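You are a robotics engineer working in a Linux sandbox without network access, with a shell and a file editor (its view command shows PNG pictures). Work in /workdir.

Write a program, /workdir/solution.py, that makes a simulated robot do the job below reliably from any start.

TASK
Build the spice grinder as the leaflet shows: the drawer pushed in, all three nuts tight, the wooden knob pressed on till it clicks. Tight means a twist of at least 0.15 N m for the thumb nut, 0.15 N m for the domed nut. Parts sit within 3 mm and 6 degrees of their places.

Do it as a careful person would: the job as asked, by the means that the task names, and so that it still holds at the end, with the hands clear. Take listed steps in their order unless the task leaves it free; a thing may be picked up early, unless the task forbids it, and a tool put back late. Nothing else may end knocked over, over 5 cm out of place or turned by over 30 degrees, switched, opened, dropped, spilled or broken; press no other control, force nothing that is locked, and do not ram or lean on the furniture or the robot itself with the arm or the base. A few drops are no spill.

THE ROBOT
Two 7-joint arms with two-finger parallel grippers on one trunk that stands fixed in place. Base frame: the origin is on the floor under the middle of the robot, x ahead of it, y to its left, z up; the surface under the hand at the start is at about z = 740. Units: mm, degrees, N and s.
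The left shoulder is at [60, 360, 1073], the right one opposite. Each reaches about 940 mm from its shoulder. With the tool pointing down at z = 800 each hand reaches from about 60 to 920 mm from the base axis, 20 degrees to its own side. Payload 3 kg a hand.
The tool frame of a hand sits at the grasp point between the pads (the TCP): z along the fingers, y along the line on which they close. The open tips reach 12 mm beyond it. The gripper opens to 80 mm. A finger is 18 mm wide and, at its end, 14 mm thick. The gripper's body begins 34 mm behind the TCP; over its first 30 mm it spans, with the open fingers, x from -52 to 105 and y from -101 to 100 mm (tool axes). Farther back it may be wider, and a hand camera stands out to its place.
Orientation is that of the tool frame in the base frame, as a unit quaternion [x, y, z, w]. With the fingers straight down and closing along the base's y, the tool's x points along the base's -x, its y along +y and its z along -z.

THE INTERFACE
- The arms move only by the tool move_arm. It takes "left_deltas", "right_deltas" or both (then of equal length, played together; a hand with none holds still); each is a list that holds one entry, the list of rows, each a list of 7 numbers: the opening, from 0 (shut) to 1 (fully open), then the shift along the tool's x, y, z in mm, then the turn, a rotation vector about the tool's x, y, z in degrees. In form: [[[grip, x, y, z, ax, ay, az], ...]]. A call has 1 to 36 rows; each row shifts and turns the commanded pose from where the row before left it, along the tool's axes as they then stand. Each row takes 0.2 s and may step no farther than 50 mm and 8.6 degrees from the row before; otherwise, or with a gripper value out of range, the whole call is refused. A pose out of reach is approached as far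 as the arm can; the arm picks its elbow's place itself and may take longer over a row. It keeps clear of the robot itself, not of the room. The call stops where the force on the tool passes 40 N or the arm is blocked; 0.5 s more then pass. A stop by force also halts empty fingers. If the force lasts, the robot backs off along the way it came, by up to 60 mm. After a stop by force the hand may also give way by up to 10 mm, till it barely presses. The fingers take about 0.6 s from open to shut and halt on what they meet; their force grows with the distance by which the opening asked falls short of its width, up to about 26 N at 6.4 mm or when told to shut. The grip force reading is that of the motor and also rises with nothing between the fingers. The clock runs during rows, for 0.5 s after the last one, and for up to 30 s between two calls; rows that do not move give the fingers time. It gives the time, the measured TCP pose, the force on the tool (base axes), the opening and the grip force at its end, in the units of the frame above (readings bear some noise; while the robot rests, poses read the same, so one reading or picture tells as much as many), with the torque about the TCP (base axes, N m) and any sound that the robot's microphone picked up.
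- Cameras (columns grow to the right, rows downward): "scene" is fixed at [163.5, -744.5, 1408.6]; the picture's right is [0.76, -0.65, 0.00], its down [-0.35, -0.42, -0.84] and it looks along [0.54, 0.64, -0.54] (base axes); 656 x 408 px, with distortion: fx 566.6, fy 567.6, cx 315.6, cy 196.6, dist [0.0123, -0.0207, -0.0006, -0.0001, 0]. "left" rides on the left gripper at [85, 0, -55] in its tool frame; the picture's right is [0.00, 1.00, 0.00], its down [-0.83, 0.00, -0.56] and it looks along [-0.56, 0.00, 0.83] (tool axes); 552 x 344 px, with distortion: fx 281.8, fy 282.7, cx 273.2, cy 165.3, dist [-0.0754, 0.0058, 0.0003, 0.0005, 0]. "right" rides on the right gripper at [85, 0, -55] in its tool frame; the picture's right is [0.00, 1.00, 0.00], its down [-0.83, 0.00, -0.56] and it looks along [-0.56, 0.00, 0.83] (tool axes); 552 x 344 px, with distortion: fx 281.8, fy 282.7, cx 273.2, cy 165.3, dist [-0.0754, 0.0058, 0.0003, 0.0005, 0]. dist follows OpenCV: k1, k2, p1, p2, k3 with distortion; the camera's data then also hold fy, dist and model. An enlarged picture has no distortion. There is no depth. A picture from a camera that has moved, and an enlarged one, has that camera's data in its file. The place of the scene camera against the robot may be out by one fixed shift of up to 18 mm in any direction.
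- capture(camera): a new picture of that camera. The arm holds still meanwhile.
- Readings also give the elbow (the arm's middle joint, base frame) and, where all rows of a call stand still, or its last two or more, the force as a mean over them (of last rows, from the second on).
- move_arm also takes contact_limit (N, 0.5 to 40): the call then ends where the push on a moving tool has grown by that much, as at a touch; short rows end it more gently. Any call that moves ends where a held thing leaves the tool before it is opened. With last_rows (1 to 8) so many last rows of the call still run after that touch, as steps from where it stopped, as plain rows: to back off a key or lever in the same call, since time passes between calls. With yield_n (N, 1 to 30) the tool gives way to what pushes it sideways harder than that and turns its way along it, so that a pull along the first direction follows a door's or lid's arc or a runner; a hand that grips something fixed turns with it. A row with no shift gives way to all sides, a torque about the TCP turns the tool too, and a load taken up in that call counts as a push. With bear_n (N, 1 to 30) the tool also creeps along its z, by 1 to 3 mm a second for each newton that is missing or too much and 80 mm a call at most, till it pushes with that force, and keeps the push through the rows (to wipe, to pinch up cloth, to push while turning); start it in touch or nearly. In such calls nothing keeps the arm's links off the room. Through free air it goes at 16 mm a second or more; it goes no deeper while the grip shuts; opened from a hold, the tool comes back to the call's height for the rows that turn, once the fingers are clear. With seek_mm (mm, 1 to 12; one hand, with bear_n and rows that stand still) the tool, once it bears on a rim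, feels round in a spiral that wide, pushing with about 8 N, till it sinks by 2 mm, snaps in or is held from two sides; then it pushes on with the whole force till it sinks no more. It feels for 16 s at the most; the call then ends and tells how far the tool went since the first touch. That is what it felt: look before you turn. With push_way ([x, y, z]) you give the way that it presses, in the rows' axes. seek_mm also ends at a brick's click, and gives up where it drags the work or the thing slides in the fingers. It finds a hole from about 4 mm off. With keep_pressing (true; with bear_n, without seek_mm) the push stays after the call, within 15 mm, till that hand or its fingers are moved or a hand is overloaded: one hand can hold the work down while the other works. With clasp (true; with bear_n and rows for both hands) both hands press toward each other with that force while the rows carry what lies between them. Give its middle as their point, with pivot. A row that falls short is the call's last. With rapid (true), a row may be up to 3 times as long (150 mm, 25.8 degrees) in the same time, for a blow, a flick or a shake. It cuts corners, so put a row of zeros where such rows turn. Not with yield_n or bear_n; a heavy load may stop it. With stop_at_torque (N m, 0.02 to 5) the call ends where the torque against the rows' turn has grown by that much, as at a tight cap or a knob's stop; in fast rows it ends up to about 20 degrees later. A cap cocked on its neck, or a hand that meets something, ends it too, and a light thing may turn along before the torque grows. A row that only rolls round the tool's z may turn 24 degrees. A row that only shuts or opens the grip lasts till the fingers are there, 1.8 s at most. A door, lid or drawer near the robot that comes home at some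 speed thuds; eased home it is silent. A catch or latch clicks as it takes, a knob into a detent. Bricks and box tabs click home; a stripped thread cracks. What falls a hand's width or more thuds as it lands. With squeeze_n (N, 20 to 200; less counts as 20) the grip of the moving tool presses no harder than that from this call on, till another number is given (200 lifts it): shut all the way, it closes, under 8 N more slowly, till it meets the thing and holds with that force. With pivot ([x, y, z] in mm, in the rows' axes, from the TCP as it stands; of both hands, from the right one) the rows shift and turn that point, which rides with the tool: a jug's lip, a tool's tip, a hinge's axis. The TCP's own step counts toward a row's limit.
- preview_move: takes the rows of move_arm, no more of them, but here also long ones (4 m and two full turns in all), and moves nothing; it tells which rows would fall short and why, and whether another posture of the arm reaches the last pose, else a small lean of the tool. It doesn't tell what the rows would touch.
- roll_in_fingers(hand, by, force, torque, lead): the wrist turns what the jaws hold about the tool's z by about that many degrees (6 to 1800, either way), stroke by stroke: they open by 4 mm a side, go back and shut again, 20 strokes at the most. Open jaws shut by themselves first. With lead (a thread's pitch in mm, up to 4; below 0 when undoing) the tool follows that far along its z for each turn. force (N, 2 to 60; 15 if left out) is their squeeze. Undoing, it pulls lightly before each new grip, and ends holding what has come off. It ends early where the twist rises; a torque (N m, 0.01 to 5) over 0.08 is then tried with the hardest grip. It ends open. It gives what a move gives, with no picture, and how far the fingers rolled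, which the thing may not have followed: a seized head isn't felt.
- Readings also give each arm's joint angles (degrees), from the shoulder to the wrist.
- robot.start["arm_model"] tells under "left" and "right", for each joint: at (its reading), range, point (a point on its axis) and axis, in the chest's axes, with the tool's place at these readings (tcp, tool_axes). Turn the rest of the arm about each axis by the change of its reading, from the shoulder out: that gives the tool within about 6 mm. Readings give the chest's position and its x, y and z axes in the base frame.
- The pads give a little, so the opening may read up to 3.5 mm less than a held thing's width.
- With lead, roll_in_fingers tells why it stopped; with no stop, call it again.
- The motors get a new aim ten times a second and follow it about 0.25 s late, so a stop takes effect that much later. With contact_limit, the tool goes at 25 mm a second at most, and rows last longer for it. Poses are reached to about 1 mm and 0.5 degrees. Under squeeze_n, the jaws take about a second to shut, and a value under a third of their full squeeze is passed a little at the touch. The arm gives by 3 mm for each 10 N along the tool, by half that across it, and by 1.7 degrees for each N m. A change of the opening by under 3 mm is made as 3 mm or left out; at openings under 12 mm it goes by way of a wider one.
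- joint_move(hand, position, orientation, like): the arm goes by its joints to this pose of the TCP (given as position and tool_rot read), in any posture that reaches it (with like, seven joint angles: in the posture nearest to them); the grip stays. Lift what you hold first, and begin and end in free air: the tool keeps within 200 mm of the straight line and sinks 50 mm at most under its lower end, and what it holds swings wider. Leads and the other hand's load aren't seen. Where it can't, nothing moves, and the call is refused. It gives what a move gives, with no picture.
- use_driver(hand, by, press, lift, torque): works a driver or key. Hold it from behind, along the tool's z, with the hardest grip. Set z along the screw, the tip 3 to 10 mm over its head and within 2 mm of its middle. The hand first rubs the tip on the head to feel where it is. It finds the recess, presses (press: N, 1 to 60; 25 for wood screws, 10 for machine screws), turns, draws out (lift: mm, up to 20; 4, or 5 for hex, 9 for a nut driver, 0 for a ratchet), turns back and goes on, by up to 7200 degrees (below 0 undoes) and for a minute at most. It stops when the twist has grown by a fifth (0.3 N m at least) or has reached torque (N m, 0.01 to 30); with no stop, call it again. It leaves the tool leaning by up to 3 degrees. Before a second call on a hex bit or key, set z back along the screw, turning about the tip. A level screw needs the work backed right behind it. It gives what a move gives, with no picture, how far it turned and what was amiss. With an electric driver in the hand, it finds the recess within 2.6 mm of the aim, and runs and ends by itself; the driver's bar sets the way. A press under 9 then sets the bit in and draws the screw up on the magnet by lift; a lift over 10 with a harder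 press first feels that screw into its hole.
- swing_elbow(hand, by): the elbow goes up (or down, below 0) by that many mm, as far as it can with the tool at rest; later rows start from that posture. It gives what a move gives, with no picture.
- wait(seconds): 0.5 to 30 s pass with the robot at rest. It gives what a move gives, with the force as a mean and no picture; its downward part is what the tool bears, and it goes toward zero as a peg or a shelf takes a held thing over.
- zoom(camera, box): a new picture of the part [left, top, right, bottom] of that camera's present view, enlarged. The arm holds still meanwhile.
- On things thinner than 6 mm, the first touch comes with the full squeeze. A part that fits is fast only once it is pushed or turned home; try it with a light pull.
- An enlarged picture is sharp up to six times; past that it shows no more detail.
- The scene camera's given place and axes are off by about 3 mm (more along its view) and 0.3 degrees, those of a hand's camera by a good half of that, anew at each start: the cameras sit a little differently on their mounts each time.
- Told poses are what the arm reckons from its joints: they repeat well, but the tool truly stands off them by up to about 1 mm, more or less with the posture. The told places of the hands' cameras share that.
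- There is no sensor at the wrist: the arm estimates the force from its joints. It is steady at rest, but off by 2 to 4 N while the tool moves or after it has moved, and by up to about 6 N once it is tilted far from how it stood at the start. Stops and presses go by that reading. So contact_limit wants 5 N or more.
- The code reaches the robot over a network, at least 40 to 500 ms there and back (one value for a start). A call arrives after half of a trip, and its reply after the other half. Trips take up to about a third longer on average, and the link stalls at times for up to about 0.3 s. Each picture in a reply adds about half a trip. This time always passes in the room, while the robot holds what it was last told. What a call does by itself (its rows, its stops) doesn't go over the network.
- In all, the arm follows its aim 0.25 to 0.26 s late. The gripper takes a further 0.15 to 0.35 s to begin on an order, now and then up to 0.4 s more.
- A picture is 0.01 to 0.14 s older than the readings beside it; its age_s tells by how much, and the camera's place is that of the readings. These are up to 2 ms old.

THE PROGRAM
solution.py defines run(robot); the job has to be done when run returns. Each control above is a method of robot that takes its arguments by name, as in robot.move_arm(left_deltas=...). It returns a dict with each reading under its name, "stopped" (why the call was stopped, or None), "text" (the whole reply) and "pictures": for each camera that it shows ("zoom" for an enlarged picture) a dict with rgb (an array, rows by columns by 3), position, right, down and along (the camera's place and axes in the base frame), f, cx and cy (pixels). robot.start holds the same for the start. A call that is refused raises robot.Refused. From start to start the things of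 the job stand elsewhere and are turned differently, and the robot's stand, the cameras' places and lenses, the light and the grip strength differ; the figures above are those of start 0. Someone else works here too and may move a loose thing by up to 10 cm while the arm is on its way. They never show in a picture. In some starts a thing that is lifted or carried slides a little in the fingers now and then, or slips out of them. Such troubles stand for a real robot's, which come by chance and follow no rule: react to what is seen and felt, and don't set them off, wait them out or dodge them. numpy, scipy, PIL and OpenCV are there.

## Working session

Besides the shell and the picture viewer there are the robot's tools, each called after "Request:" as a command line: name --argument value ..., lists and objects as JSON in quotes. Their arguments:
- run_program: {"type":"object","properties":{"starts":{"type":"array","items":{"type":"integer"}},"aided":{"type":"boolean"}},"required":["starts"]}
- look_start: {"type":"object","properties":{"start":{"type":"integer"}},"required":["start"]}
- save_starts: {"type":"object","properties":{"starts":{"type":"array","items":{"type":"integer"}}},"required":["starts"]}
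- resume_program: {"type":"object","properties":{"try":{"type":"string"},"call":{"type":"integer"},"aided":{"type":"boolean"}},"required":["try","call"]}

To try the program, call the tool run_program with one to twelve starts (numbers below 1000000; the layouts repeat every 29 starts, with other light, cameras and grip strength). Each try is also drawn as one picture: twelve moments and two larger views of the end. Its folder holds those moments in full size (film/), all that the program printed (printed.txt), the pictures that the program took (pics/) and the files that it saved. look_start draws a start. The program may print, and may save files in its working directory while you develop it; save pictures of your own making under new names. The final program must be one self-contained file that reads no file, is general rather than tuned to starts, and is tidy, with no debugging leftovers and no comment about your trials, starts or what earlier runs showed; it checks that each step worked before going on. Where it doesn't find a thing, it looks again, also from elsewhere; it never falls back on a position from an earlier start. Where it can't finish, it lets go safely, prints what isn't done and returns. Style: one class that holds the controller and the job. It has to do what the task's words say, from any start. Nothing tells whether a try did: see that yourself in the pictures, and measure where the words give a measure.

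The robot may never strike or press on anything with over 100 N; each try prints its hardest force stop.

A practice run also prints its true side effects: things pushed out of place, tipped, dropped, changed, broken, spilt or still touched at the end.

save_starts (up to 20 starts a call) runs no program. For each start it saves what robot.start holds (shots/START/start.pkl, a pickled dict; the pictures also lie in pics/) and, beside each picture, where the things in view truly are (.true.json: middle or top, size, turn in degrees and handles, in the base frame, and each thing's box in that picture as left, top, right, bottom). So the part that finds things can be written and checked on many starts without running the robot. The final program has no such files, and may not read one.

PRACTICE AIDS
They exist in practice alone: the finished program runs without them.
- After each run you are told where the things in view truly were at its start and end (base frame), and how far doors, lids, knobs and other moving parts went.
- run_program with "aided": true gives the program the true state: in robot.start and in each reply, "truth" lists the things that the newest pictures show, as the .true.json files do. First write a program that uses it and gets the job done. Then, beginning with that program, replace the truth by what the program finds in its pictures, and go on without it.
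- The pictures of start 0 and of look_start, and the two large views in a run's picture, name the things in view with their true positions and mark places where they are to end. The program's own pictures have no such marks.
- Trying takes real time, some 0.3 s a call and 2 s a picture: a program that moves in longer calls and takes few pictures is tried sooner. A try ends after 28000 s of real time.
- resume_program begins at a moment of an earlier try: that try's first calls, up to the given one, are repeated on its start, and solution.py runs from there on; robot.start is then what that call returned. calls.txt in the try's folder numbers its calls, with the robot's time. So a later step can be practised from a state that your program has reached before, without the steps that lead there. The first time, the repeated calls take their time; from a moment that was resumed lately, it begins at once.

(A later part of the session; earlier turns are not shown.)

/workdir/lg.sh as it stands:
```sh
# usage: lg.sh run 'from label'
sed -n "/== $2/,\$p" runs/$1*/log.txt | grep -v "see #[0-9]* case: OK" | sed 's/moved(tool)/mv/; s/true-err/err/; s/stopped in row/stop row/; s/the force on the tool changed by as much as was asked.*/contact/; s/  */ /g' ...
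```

```bash
cd /workdir && grep -h AUDIT runs/038_start{3,6,8,9,10,12}/log.txt | sed 's/\.0//g; s/-0,/0,/g; s/, /,/g' | cut -c1-330; for s in 0 4 11; do sh lg.sh 038_start$s "bridge" 230 | sed '/== RECOVER /q'; done
```

```text
AUDIT drawe [0.3,-0.2,-1] t0 y0; ring [0,0,-0.5] t0; shaft [0.9,-0.3,0.5] t2; hoppe [0.6,-1.3,0] t0; bridg [0.9,-0.3,0] t0; bushi [1.9,-0.7,0.5] t0; colla [1.9,-0.7,0.5] t0; crank [1.5,-0.6,-0.5] t2 y0; thumb [0.5,0.4,0] t0; thumb [0.4,-0.7,0] t0; domed [2.8,-1,-0.5] t2; knob [1.1,-1.2,-1.5] t2
AUDIT drawe [-0.2,0.3,-1] t0 y0; ring [-0.8,-0.6,-0.5] t0; shaft [0,0,0.5] t2; hoppe [-0.8,-0.6,0] t0; bridg [0,0,0] t0; colla [0.6,-0.8,0.5] t0; crank [1,1.7,-0.5] t2 y2; thumb [-0.4,0,0] t0; thumb [-0.3,-0.6,0] t0; domed [2.2,0.5,-0.5] t2; knob [0.6,2.6,-1.5] t2
AUDIT drawe [0.7,1.1,-1] t0 y0; ring [-1,-0.2,-0.5] t0; shaft [0,0,0.5] t2; hoppe [-0.8,-1.2,0] t0; bridg [0,0,0] t0; colla [1,0.2,-0.5] t0; crank [0.4,1.7,-0.5] t2 y1; thumb [-0.2,0.4,0] t0; thumb [0,0.6,0] t0; domed [2,0.3,-0.5] t2; knob [-0.1,2.7,-1.5] t2
AUDIT drawe [0.4,0.5,-1] t0 y0; ring [-1.2,-0.7,-0.5] t0; hoppe [-0.3,-1,0] t0; bridg [-0.3,-1,0] t0; bushi [1,-0.3,-0.5] t0; colla [1,-0.3,-0.5] t0; crank [1.3,-0.8,-1.5] t3 y0; thumb [0.2,0.4,0] t0; thumb [-0.2,-0.4,0] t0; domed [2.9,-0.8,-0.5] t3; knob [1,-0.6,-2.5] t3
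AUDIT drawe [0.2,0.3,-1] t0 y0; ring [0,0,-0.5] t0; hoppe [-0.1,1,0] t0; bridg [0,0,0] t0; colla [1,0.1,-0.5] t0; crank [1,0.4,-0.5] t2 y0; thumb [-0.1,0.9,0] t0; thumb [0.1,0.1,0] t0; domed [2,0.1,-0.5] t2; knob [1.1,-0.2,-1.5] t2
AUDIT drawe [-1.2,0.1,-1] t0 y0; ring [-0.6,-0.8,-0.5] t0; shaft [0,0,0.5] t2; hoppe [0.1,-1.4,0] t0; bridg [-0.8,0.6,0] t0; colla [0.8,-0.6,-0.5] t0; crank [0.7,1.1,-0.5] t2 y2; thumb [-0.4,0,0] t0; thumb [-1,-0.2,0] t0; domed [1.4,0.1,-0.5] t2; knob [0,3.1,-0.5] t2
== bridge (call 261, 402 s, real 415)
 pick bridge right at [ 760. -243. 764.] heading 97 lean [ 0. -0. 0.]
 see #266 bridge: OK q0.77 c0.47 [ 757.77 -214.14 749.93] y96.01 t0.12 mv [ 0.5 -1.01 -0.18] [-0.02 -0.12 1.32] err [-0.23 -1.15 -0.21] yaw -84.0 tilt 0
 #271 419s r {'contact_limit': 10} p[761.1, -243.3, 763.6] F[3.5, 1.2, 1.2] gap 44.1 
 gap 27.7
 see #276 bridge: OK q0.78 c0.46 [656.51 -0.96 923.25] y11.17 t0.51 mv [ 0.18 -0.03 -0.76] [0.1 0.27 0.2 ] err [-0.46 -0.94 0.11] yaw -169.0 tilt 0
 see #282 bridge: OK q0.82 c0.50 [657.92 -2.03 894.3 ] y11.39 t0.16 mv [-0.41 -0.01 -0.06] [-0.04 -0.07 0.01] err [-0.09 -0.03 0.16] yaw -168.0 tilt 0
 #287 438s r {'contact_limit': 6} p[629.2, -7.1, 879.0] F[2.0, -1.8, -0.1] gap 27.7 stop row 10 (right hand): contact
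 see #291 bridge: OK q0.67 c0.54 [658.21 -1.38 866.61] y11.18 t2.19 mv [ 0.03 0.68 -2.62] [ 0.04 -2.06 -0.21] err [ 0.06 -0.41 -0.53] yaw -169.0 tilt 3
 sighted bridge True [ 0.05 -0.68 126.62] y-179.80 t2.06
!! bridge: the bridge is not seated
== RECOVER (call 291, 440 s, real 435)
== bridge (call 155, 262 s, real 285)
 pick bridge right at [ 743. -257. 764.] heading 70 lean [-0. 0. -0.]
 see #160 bridge: OK q0.83 c0.59 [ 732.96 -283.38 749.81] y70.12 t0.11 mv [-0.44 0.32 0.22] [-0.02 -0.11 0.26] err [-0.05 0.61 -0.33] yaw -110.0 tilt 0
 #163 279s r {'contact_limit': 10} p[743.7, -256.5, 763.9] F[-1.3, -0.2, -0.3] gap 44.5 
 gap 27.7
 see #169 bridge: OK q0.82 c0.57 [685.3 58.28 925.05] y93.24 t0.43 mv [-1.12 0.09 0.01] [-0.02 0.43 0.17] err [-0.68 2.31 -0.09] yaw -87.0 tilt 1
 see #174 bridge: OK q0.82 c0.61 [684.13 55.95 894.77] y93.27 t0.52 mv [1.18 0.01 0.11] [-0.03 -0.57 -0.03] err [ 0.1 -0.07 0.63] yaw -87.0 tilt 0
 #178 299s r {'contact_limit': 6} p[682.3, 86.4, 884.2] F[-1.1, 0.6, -2.0] gap 27.7 stop row 10 (right hand): contact
 see #182 bridge: OK q0.78 c0.64 [684.18 57.84 869.04] y93.27 t0.80 mv [-1.26 -0.46 -5.51] [ 0.09 -0.78 0.02] err [-0.82 0.79 -1.1 ] yaw -87.0 tilt 0
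 sighted bridge True [ -1.26 0.44 129.51] y179.98 t0.79
!! bridge: the bridge is not seated
== RECOVER (call 182, 302 s, real 314)
== bridge (call 164, 291 s, real 318)
 pick bridge right at [ 845. -194. 768.] heading 94 lean [12. 0. 0.]
 #166 301s l {'position': [450.0, 520.0, 1160.0], 'orientation': [0.0, 1.0, 0.0, 6.123233995736766e-17], 'like': [-25.11550585677839, -24.946640485226812, 2.40772763585367, 131.0516849632693, 1.0668990040373654, 73.87596031743891,
 see #170 bridge: OK q0.70 c0.59 [ 846.69 -192.51 750.06] y93.55 t0.14 mv [-1.25 -1.28 0.58] [ 0.12 -0.05 0.1 ] err [ 0.69 1.49 -0.08] yaw -86.0 tilt 0
 #172 312s r {'contact_limit': 10} p[847.6, -192.7, 767.6] F[-0.1, 1.4, 2.5] gap 44.1 
!! bridge: the fingers missed the bridge
== RECOVER (call 176, 318 s, real 327)
```

```bash
cd /workdir && sh lg.sh 038_start5 "swing (" 210 | grep -v survey | head -48
```

```text
== swing (call 486, 1226 s, real 978)
 see #489 domed nut: OK q0.78 c0.60 [558.99 99.42 900.3 ] y-12.08 t0.63 mv [-0.1 0.15 1.1 ] [-0.19 -0.37 0. ] err [0.91 0.35 0.7 ] yaw -54.0 tilt 1
 sighted domed nut True [ 1.13 0.68 160.19] y44.99 t0.63
 #491 1234s l {'contact_limit': 10} p[559.3, 99.4, 916.3] F[1.4, 2.1, 2.0] gap 38.2 
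 see #497 crank: OK q0.38 c0.84 [558.87 100.25 889.13] y-59.22 t0.18 mv [-1.17 0.74 0.54] [-0.23 0.11 1.69] err [ 2.41 -0.58 -1.51] yaw -60.0 tilt 0
 sighted crank True [ -0.93 1.03 149.46] y-1.69 t0.26
== knob (call 497, 1240 s, real 988)
 pick knob right at [ 663. -250. 759.] heading -32 lean [ -0. -20. 0.]
 see #502 knob: OK q0.68 c0.75 [ 687. -264.37 750.43] y149.00 t80.01 mv [-0.65 0.54 0.69] [-0.3 -0.02 -0.83] err [ 1.39 -0.99 -0.36] yaw -31.0 tilt 80
 #507 1260s r {'contact_limit': 10} p[664.2, -250.1, 758.9] F[1.5, -1.4, -1.4] gap 46.3 
 gap 28.6
 put down [ 680.03 -280.04 740. ] y120.00 t0.00
 see #515 knob: OK q0.83 c0.74 [ 680.11 -279.48 758.76] y120.40 t0.35 mv [1.12 0.01 0.01] [0.09 0.03 0.15] err [ 0.21 -0.42 -0.74] yaw -63.0 tilt 0
 #517 1274s r {'contact_limit': 6} p[682.1, -283.5, 766.5] F[0.0, -1.2, 5.0] gap 28.6 
 pick knob right at [ 680. -280. 769.] heading -0 lean [ 0. -0. 0.]
 see #523 knob: OK q0.62 c0.74 [ 680.71 -279.73 738.85] y119.97 t0.09 mv [-0.61 0.13 1.15] [-0.04 -0.08 0. ] err [-0.31 -0.74 -0.65] yaw -64.0 tilt 0
 #525 1288s r {'contact_limit': 10} p[681.2, -278.9, 769.0] F[-0.6, -0.4, 0.9] gap 45.8 
 gap 28.9
 see #532 knob: OK q0.71 c0.71 [604.1 23.91 922.21] y120.92 t0.11 mv [0.06 0.07 0.89] [-0. 0.12 0. ] err [ 1.1 -0.05 -0.29] yaw -63.0 tilt 0
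 see #532 crank: OK q0.38 c0.81 [559.14 100.89 887.48] y-59.22 t0.40 mv [0.26 0.03 0.78] [0.03 0.03 0.15] err [ 2.74 0.07 -3.23] yaw -60.0 tilt 0
 #534 1303s r {'contact_limit': 6} p[606.6, 22.5, 940.8] F[0.8, -1.9, 2.8] gap 28.9 stop row 5 (right hand): contact
 #535 1320s r {'bear_n': 9, 'seek_mm': 4} p[610.9, 23.5, 936.1] F[-0.1, -3.2, 8.1] gap 28.6 the right tool went since the first touch: [4.3, 1.2, -4.4]
 see #536 knob: FAIL q0.33 c0.67 [606.94 22.38 907.7 ] y123.52 t8.68 mv [ 3.83 -0.33 -1.45] [ 0.16 8.18 -0.06] err [ 1.66 0. -1.01] yaw -57.0 tilt 14
 see #540 knob: FAIL q0.32 c0.66 [601.29 23.06 922.04] y120.94 t8.82 mv [ 3.79 -0.23 -1.4 ] [-0. 8.35 -0.05] err [ 1.12 -0.75 -1.68] yaw -59.0 tilt 14
 see #540 crank: FAIL q0.24 c0.75 [558.78 99.53 887.89] y-58.71 t0.30 mv [ 0.49 -0.67 0.08] [ 0.12 -0.05 -0.33] err [ 1.7 0.96 -1.64] yaw -61.0 tilt 2
 #542 1326s r {'contact_limit': 6} p[606.6, 22.3, 938.4] F[-0.2, -2.2, -0.7] gap 28.6 stop row 6 (right hand): contact
 #543 1335s r {'bear_n': 9, 'seek_mm': 4} p[609.5, 21.3, 931.3] F[0.5, -0.9, 1.7] gap 28.6 stop row 4 (right hand): it sank and bears again, or is held from two sides; the com the right tool went since the firs
 see #544 knob: OK q0.64 c0.65 [604.72 20.23 903.55] y121.63 t10.62 mv [ 4.97 -0.91 -2.17] [ 1.54 10.81 -0.17] err [ 1.06 -1.11 -1.27] yaw -59.0 tilt 13
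 see #548 knob: OK q0.78 c0.65 [604.53 23.28 921.49] y121.05 t2.44 mv [ 0.41 -0.13 -0.05] [ 0.56 2. -0.12] err [ 1.29 -1.52 -1.02] yaw -59.0 tilt 2
 see #548 crank: FAIL q0.17 c0.85 [557.97 99.78 886.82] y-59.49 t0.37 mv [ 0.84 -0.11 1.6 ] [-0.1 0.06 0.22] err [ 2.37 0.83 -3.91] yaw -62.0 tilt 1
 #552 1343s r {'contact_limit': 6} p[603.4, 23.0, 938.8] F[0.0, -1.1, 0.9] gap 28.6 stop row 5 (right hand): contact
 #553 1360s r {'bear_n': 9, 'seek_mm': 4} p[607.7, 21.9, 935.7] F[-1.2, 0.8, 4.8] gap 28.6 the right tool went since the first touch: [4.1, -0.9, -2.9]
 see #554 knob: OK q0.80 c0.57 [605.62 22.04 909.54] y120.64 t6.76 mv [ 2.36 0.09 -2.62] [-0.02 6.58 0.02] err [ 0.8 -1. -1.09] yaw -57.0 tilt 6
!! knob: the knob does not go on
== RECOVER (call 555, 1362 s, real 1092)
 put down [ 580.04 -100.03 740. ] y150.00 t0.00
 see #558 knob: OK q0.78 c0.60 [ 580.7 -100.55 757.73] y150.47 t0.30 mv [-0.08 0.06 -0.02] [-0.09 -0.06 0.03] err [ 0.6 -0.58 -0.77] yaw -27.0 tilt 0
 #561 1371s r {'contact_limit': 6} p[579.4, -100.4, 765.6] F[0.3, -2.4, 3.4] gap 28.6 
== RECOVERED (call 576, 1389 s, real 1108)
 pick knob right at [ 580. -100. 769.] heading 45 lean [0. 0. 0.]
 see #581 knob: OK q0.69 c0.76 [579.64 -99.68 739.62] y149.93 t0.08 mv [ 0.08 -0.02 0.38] [-0.03 -0.08 -0. ] err [ 0.63 -0.71 0.12] yaw -27.0 tilt 0
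 #586 1407s r {'contact_limit': 10} p[579.2, -99.2, 768.7] F[1.4, -2.9, 2.1] gap 45.8 
 gap 28.6
 see #593 knob: OK q0.72 c0.72 [606.46 23.32 922.49] y105.80 t0.39 mv [-0.68 0.1 0.8 ] [-0.07 0.02 0. ] err [ 1.54 -0.77 -1.01] yaw -72.0 tilt 0
 see #593 crank: FAIL q0.23 c0.72 [558.87 100.58 887.78] y-58.58 t0.26 mv [0.27 0.19 0.65] [ 0.04 -0.04 -0.46] err [ 2.86 3.01 -1.89] yaw -62.0 tilt 3
 #595 1419s r {'contact_limit': 6} p[605.1, 22.6, 940.3] F[-0.3, -5.0, 3.0] gap 28.6 stop row 5 (right hand): contact
 #596 1435s r {'bear_n': 9, 'seek_mm': 4} p[601.3, 21.7, 898.1] F[-0.4, -0.1, 2.5] gap 28.6 stop row 4 (right hand): it sank and bears again, or is held from two sides; the com the right tool went since the fir
 see #597 knob: FAIL q0.33 c0.65 [606.39 21.71 869.93] y106.83 t5.57 mv [-5.07 -0.26 -1.76] [ 0.4 -6.95 0.01] err [ 9.59 -0.25 -4.66] yaw -79.0 tilt 44
```

```bash
cd /workdir && sh lg.sh 038_start0 "shaft" 200 | sed '/== RECOVER /q'; sh lg.sh 038_start8 "drawer" 200 | sed '/== RECOVER /q' | head -16; sh lg.sh 038_start8 "ring" 330 | sed '/== RECOVER /q' | tail -5;  sh lg.sh 038_start9 "ring" 330 | sed '/== RECOVER /q' | tail -5
```

```text
== shaft (call 116, 194 s, real 255)
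 pick shaft left at [742. 229. 815.] heading -0 lean [0. 0. 0.]
 see #120 shaft: OK q0.45 c0.48 [742.83 229.39 739.45] y0.00 t0.15 mv [-0.35 0.85 0.55] [ 0.13 -0.06 -0.01] err [-0.22 0.51 -0.05] yaw -116.0 tilt 0
 #124 203s l {'contact_limit': 10} p[742.4, 228.5, 815.4] F[0.4, -1.4, 1.9] gap 27.9 
 gap 7.0
 see #131 shaft: FAIL q0.15 c0.24 [660.68 -0.72 897.88] y-3.32 t2.16 mv [-2.89 0.08 0.2 ] [ 0.21 -2.53 0.01] err [ 3.84 -1.11 18.35] yaw -93.0 tilt 6
 see #135 shaft: FAIL q0.22 c0.28 [668.68 -3.03 850.27] y-3.77 t5.77 mv [-7.46 0.38 -1.29] [-0.1 -5.17 0.01] err [ 7.55 -1.39 19.51] yaw -94.0 tilt 7
 #137 217s l {} p[661.1, -2.6, 920.7] F[-0.7, 0.7, -0.2] gap 7.0 stop row 1 (left hand): the force on the tool passed its limit at 50 N (the readings 
 #140 220s l {'contact_limit': 6} p[658.0, -1.3, 902.7] F[0.9, 0.3, -1.0] gap 7.0 stop row 5 (left hand): contact
 #141 237s l {'bear_n': 9, 'seek_mm': 4} p[658.9, -1.3, 902.6] F[-2.0, 0.1, 7.6] gap 7.0 the left tool went since the first touch: [1.0, 0.2, -0.2]
 see #142 shaft: OK q0.53 c0.29 [654.54 -1.08 825.36] y-4.00 t4.62 mv [ 4.37 -0.09 2.24] [ 0.1 4.62 -0.02] err [ 0.68 -0.28 15.69] yaw -94.0 tilt 1
 see #146 shaft: OK q0.56 c0.34 [657.06 -0.49 839.44] y-3.77 t0.48 mv [-0.5 -0.11 0.85] [ 0.13 -0.71 -0.01] err [-0.32 0.71 13.94] yaw -94.0 tilt 4
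 #151 244s l {'contact_limit': 6} p[656.4, -1.6, 903.0] F[0.1, 0.5, 1.3] gap 7.0 stop row 6 (left hand): contact
 #152 261s l {'bear_n': 9, 'seek_mm': 4} p[657.0, -0.7, 902.8] F[0.4, -0.3, 6.9] gap 7.0 the left tool went since the first touch: [0.0, 0.9, -0.1]
 see #153 shaft: OK q0.53 c0.34 [655.98 -1.54 824.22] y-3.43 t2.35 mv [ 2.45 -0.23 0.25] [ 0.21 2.21 -0.02] err [ 1.01 0.05 14.67] yaw -94.0 tilt 1
 see #157 shaft: OK q0.55 c0.41 [657.09 -0.87 838.27] y-3.86 t0.25 mv [ 0.08 -0.18 1.36] [ 0.12 -0.42 -0.01] err [-0.12 0.16 12.77] yaw -94.0 tilt 3
 #159 267s l {'contact_limit': 6} p[656.6, -0.9, 903.0] F[0.4, -0.2, 1.0] gap 7.0 stop row 6 (left hand): contact
 #160 284s l {'bear_n': 9, 'seek_mm': 4} p[657.8, -1.5, 903.0] F[-1.1, 0.4, 6.3] gap 7.0 the left tool went since the first touch: [0.7, 0.0, -0.2]
 see #161 shaft: OK q0.48 c0.34 [658.68 -1.78 822.1 ] y-3.64 t0.63 mv [ 0.62 -0.03 0.9 ] [ 0.17 0.36 -0.02] err [ 1.11 -0.41 12.6 ] yaw -94.0 tilt 0
!! shaft: the shaft does not go on
== RECOVER (call 162, 286 s, real 338)
== drawer (call 71, 140 s, real 225)
 #73 152s r {'position': [450.0, -520.0, 1160.0], 'orientation': [0.0, 1.0, 0.0, 6.123233995736766e-17], 'like': [-24.766841193625872, -24.91687827710181, 2.084840059064939, 131.00339035554416, 0.9165
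 pick drawer left at [710. 483. 776.] heading -15 lean [-0. 0. -0.]
 see #79 drawer: OK q0.69 c0.65 [720.17 440.03 739.06] y-104.78 t0.48 mv [0.78 0.05 0.94] [-0.13 0.46 -0.07] err [ 0.33 0.94 -0.58] yaw -105.0 tilt 0
 #82 168s l {'contact_limit': 10} p[708.8, 483.0, 776.0] F[-0.4, 0.2, -0.9] gap 21.8 
 gap 4.5
 see #86 drawer: OK q0.58 c0.58 [476.93 64.5 760.6 ] y-99.95 t1.10 mv [0.1 0.38 1.23] [-0.44 1.12 0.08] err [ 1.29 0.26 -1.04] yaw -100.0 tilt 0
 #88 183s l {'contact_limit': 6} p[517.7, 96.3, 791.3] F[0.6, 0.6, -1.0] gap 4.5 stop row 14 (left hand): contact
 see #90 drawer: FAIL q0.28 c0.41 [485.5 63.67 752.99] y-99.46 t0.51 mv [-0.08 0.3 0.56] [-0.32 -0.1 -0.25] err [10.46 -1.52 5.35] yaw -100.0 tilt 9
 #92 189s l {'contact_limit': 6} p[500.0, 99.3, 790.0] F[0.8, 0.7, -2.5] gap 4.5 stop row 9 (left hand): contact
 see #94 drawer: FAIL q0.25 c0.39 [485.26 62.32 753.46] y-99.65 t0.21 mv [-0.2 0.18 0.62] [-0.12 -0.57 -0.06] err [10.19 -0.64 4.82] yaw -100.0 tilt 9
 #98 196s l {'contact_limit': 6} p[500.2, 99.8, 790.3] F[-0.9, 1.3, -1.9] gap 4.5 stop row 10 (left hand): contact
 see #100 drawer: FAIL q0.27 c0.41 [485.25 60.7 753.63] y-99.56 t0.44 mv [0.5 0.26 0.63] [-0.14 0.55 -0.15] err [ 9.33 -0.45 4.99] yaw -100.0 tilt 10
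 #105 204s l {'contact_limit': 6} p[500.7, 100.4, 789.8] F[-1.0, 0.4, -1.7] gap 4.5 stop row 10 (left hand): contact
 see #107 drawer: FAIL q0.28 c0.39 [485.51 63.41 754.44] y-99.19 t1.10 mv [-0.09 0.37 -0.08] [-0.43 -0.96 -0.04] err [10.09 -0.68 4.79] yaw -99.0 tilt 9
 #112 212s l {'contact_limit': 6} p[501.1, 100.0, 791.1] F[-0.4, 0.7, -2.7] gap 4.5 stop row 10 (left hand): contact
 gap 51.2
 put down [740. 380. 740.] y30.00 t0.00
 #185 324s l {} p[740.5, 379.6, 785.1] F[0.1, 0.8, -1.5] gap 26.5 stop row 10 (left hand): the held thing left the tool; the commanded pose is now the 
!! ring: the left hand was stopped on its way
== RECOVER (call 185, 324 s, real 337)
 #107 217s r {'contact_limit': 10} p[451.8, -6.6, 765.7] F[-0.6, -0.6, -0.6] gap 68.0 
 gap 50.7
 #111 222s r {} p[498.8, 0.5, 824.8] F[-0.5, -0.2, -1.4] gap 28.6 stop row 5 (right hand): the held thing left the tool; the commanded pose is now the 
!! ring: the right hand was stopped on its way
== RECOVER (call 111, 222 s, real 262)
```

```bash
cd /workdir; wc -l src/*
```

```text
  209 src/10_geometry.py
   83 src/20_parts.py
  141 src/25_holds.py
  119 src/30_edges.py
  164 src/40_search.py
  156 src/50_arm.py
  448 src/60_robot.py
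  661 src/70_job.py
 1981 total
```

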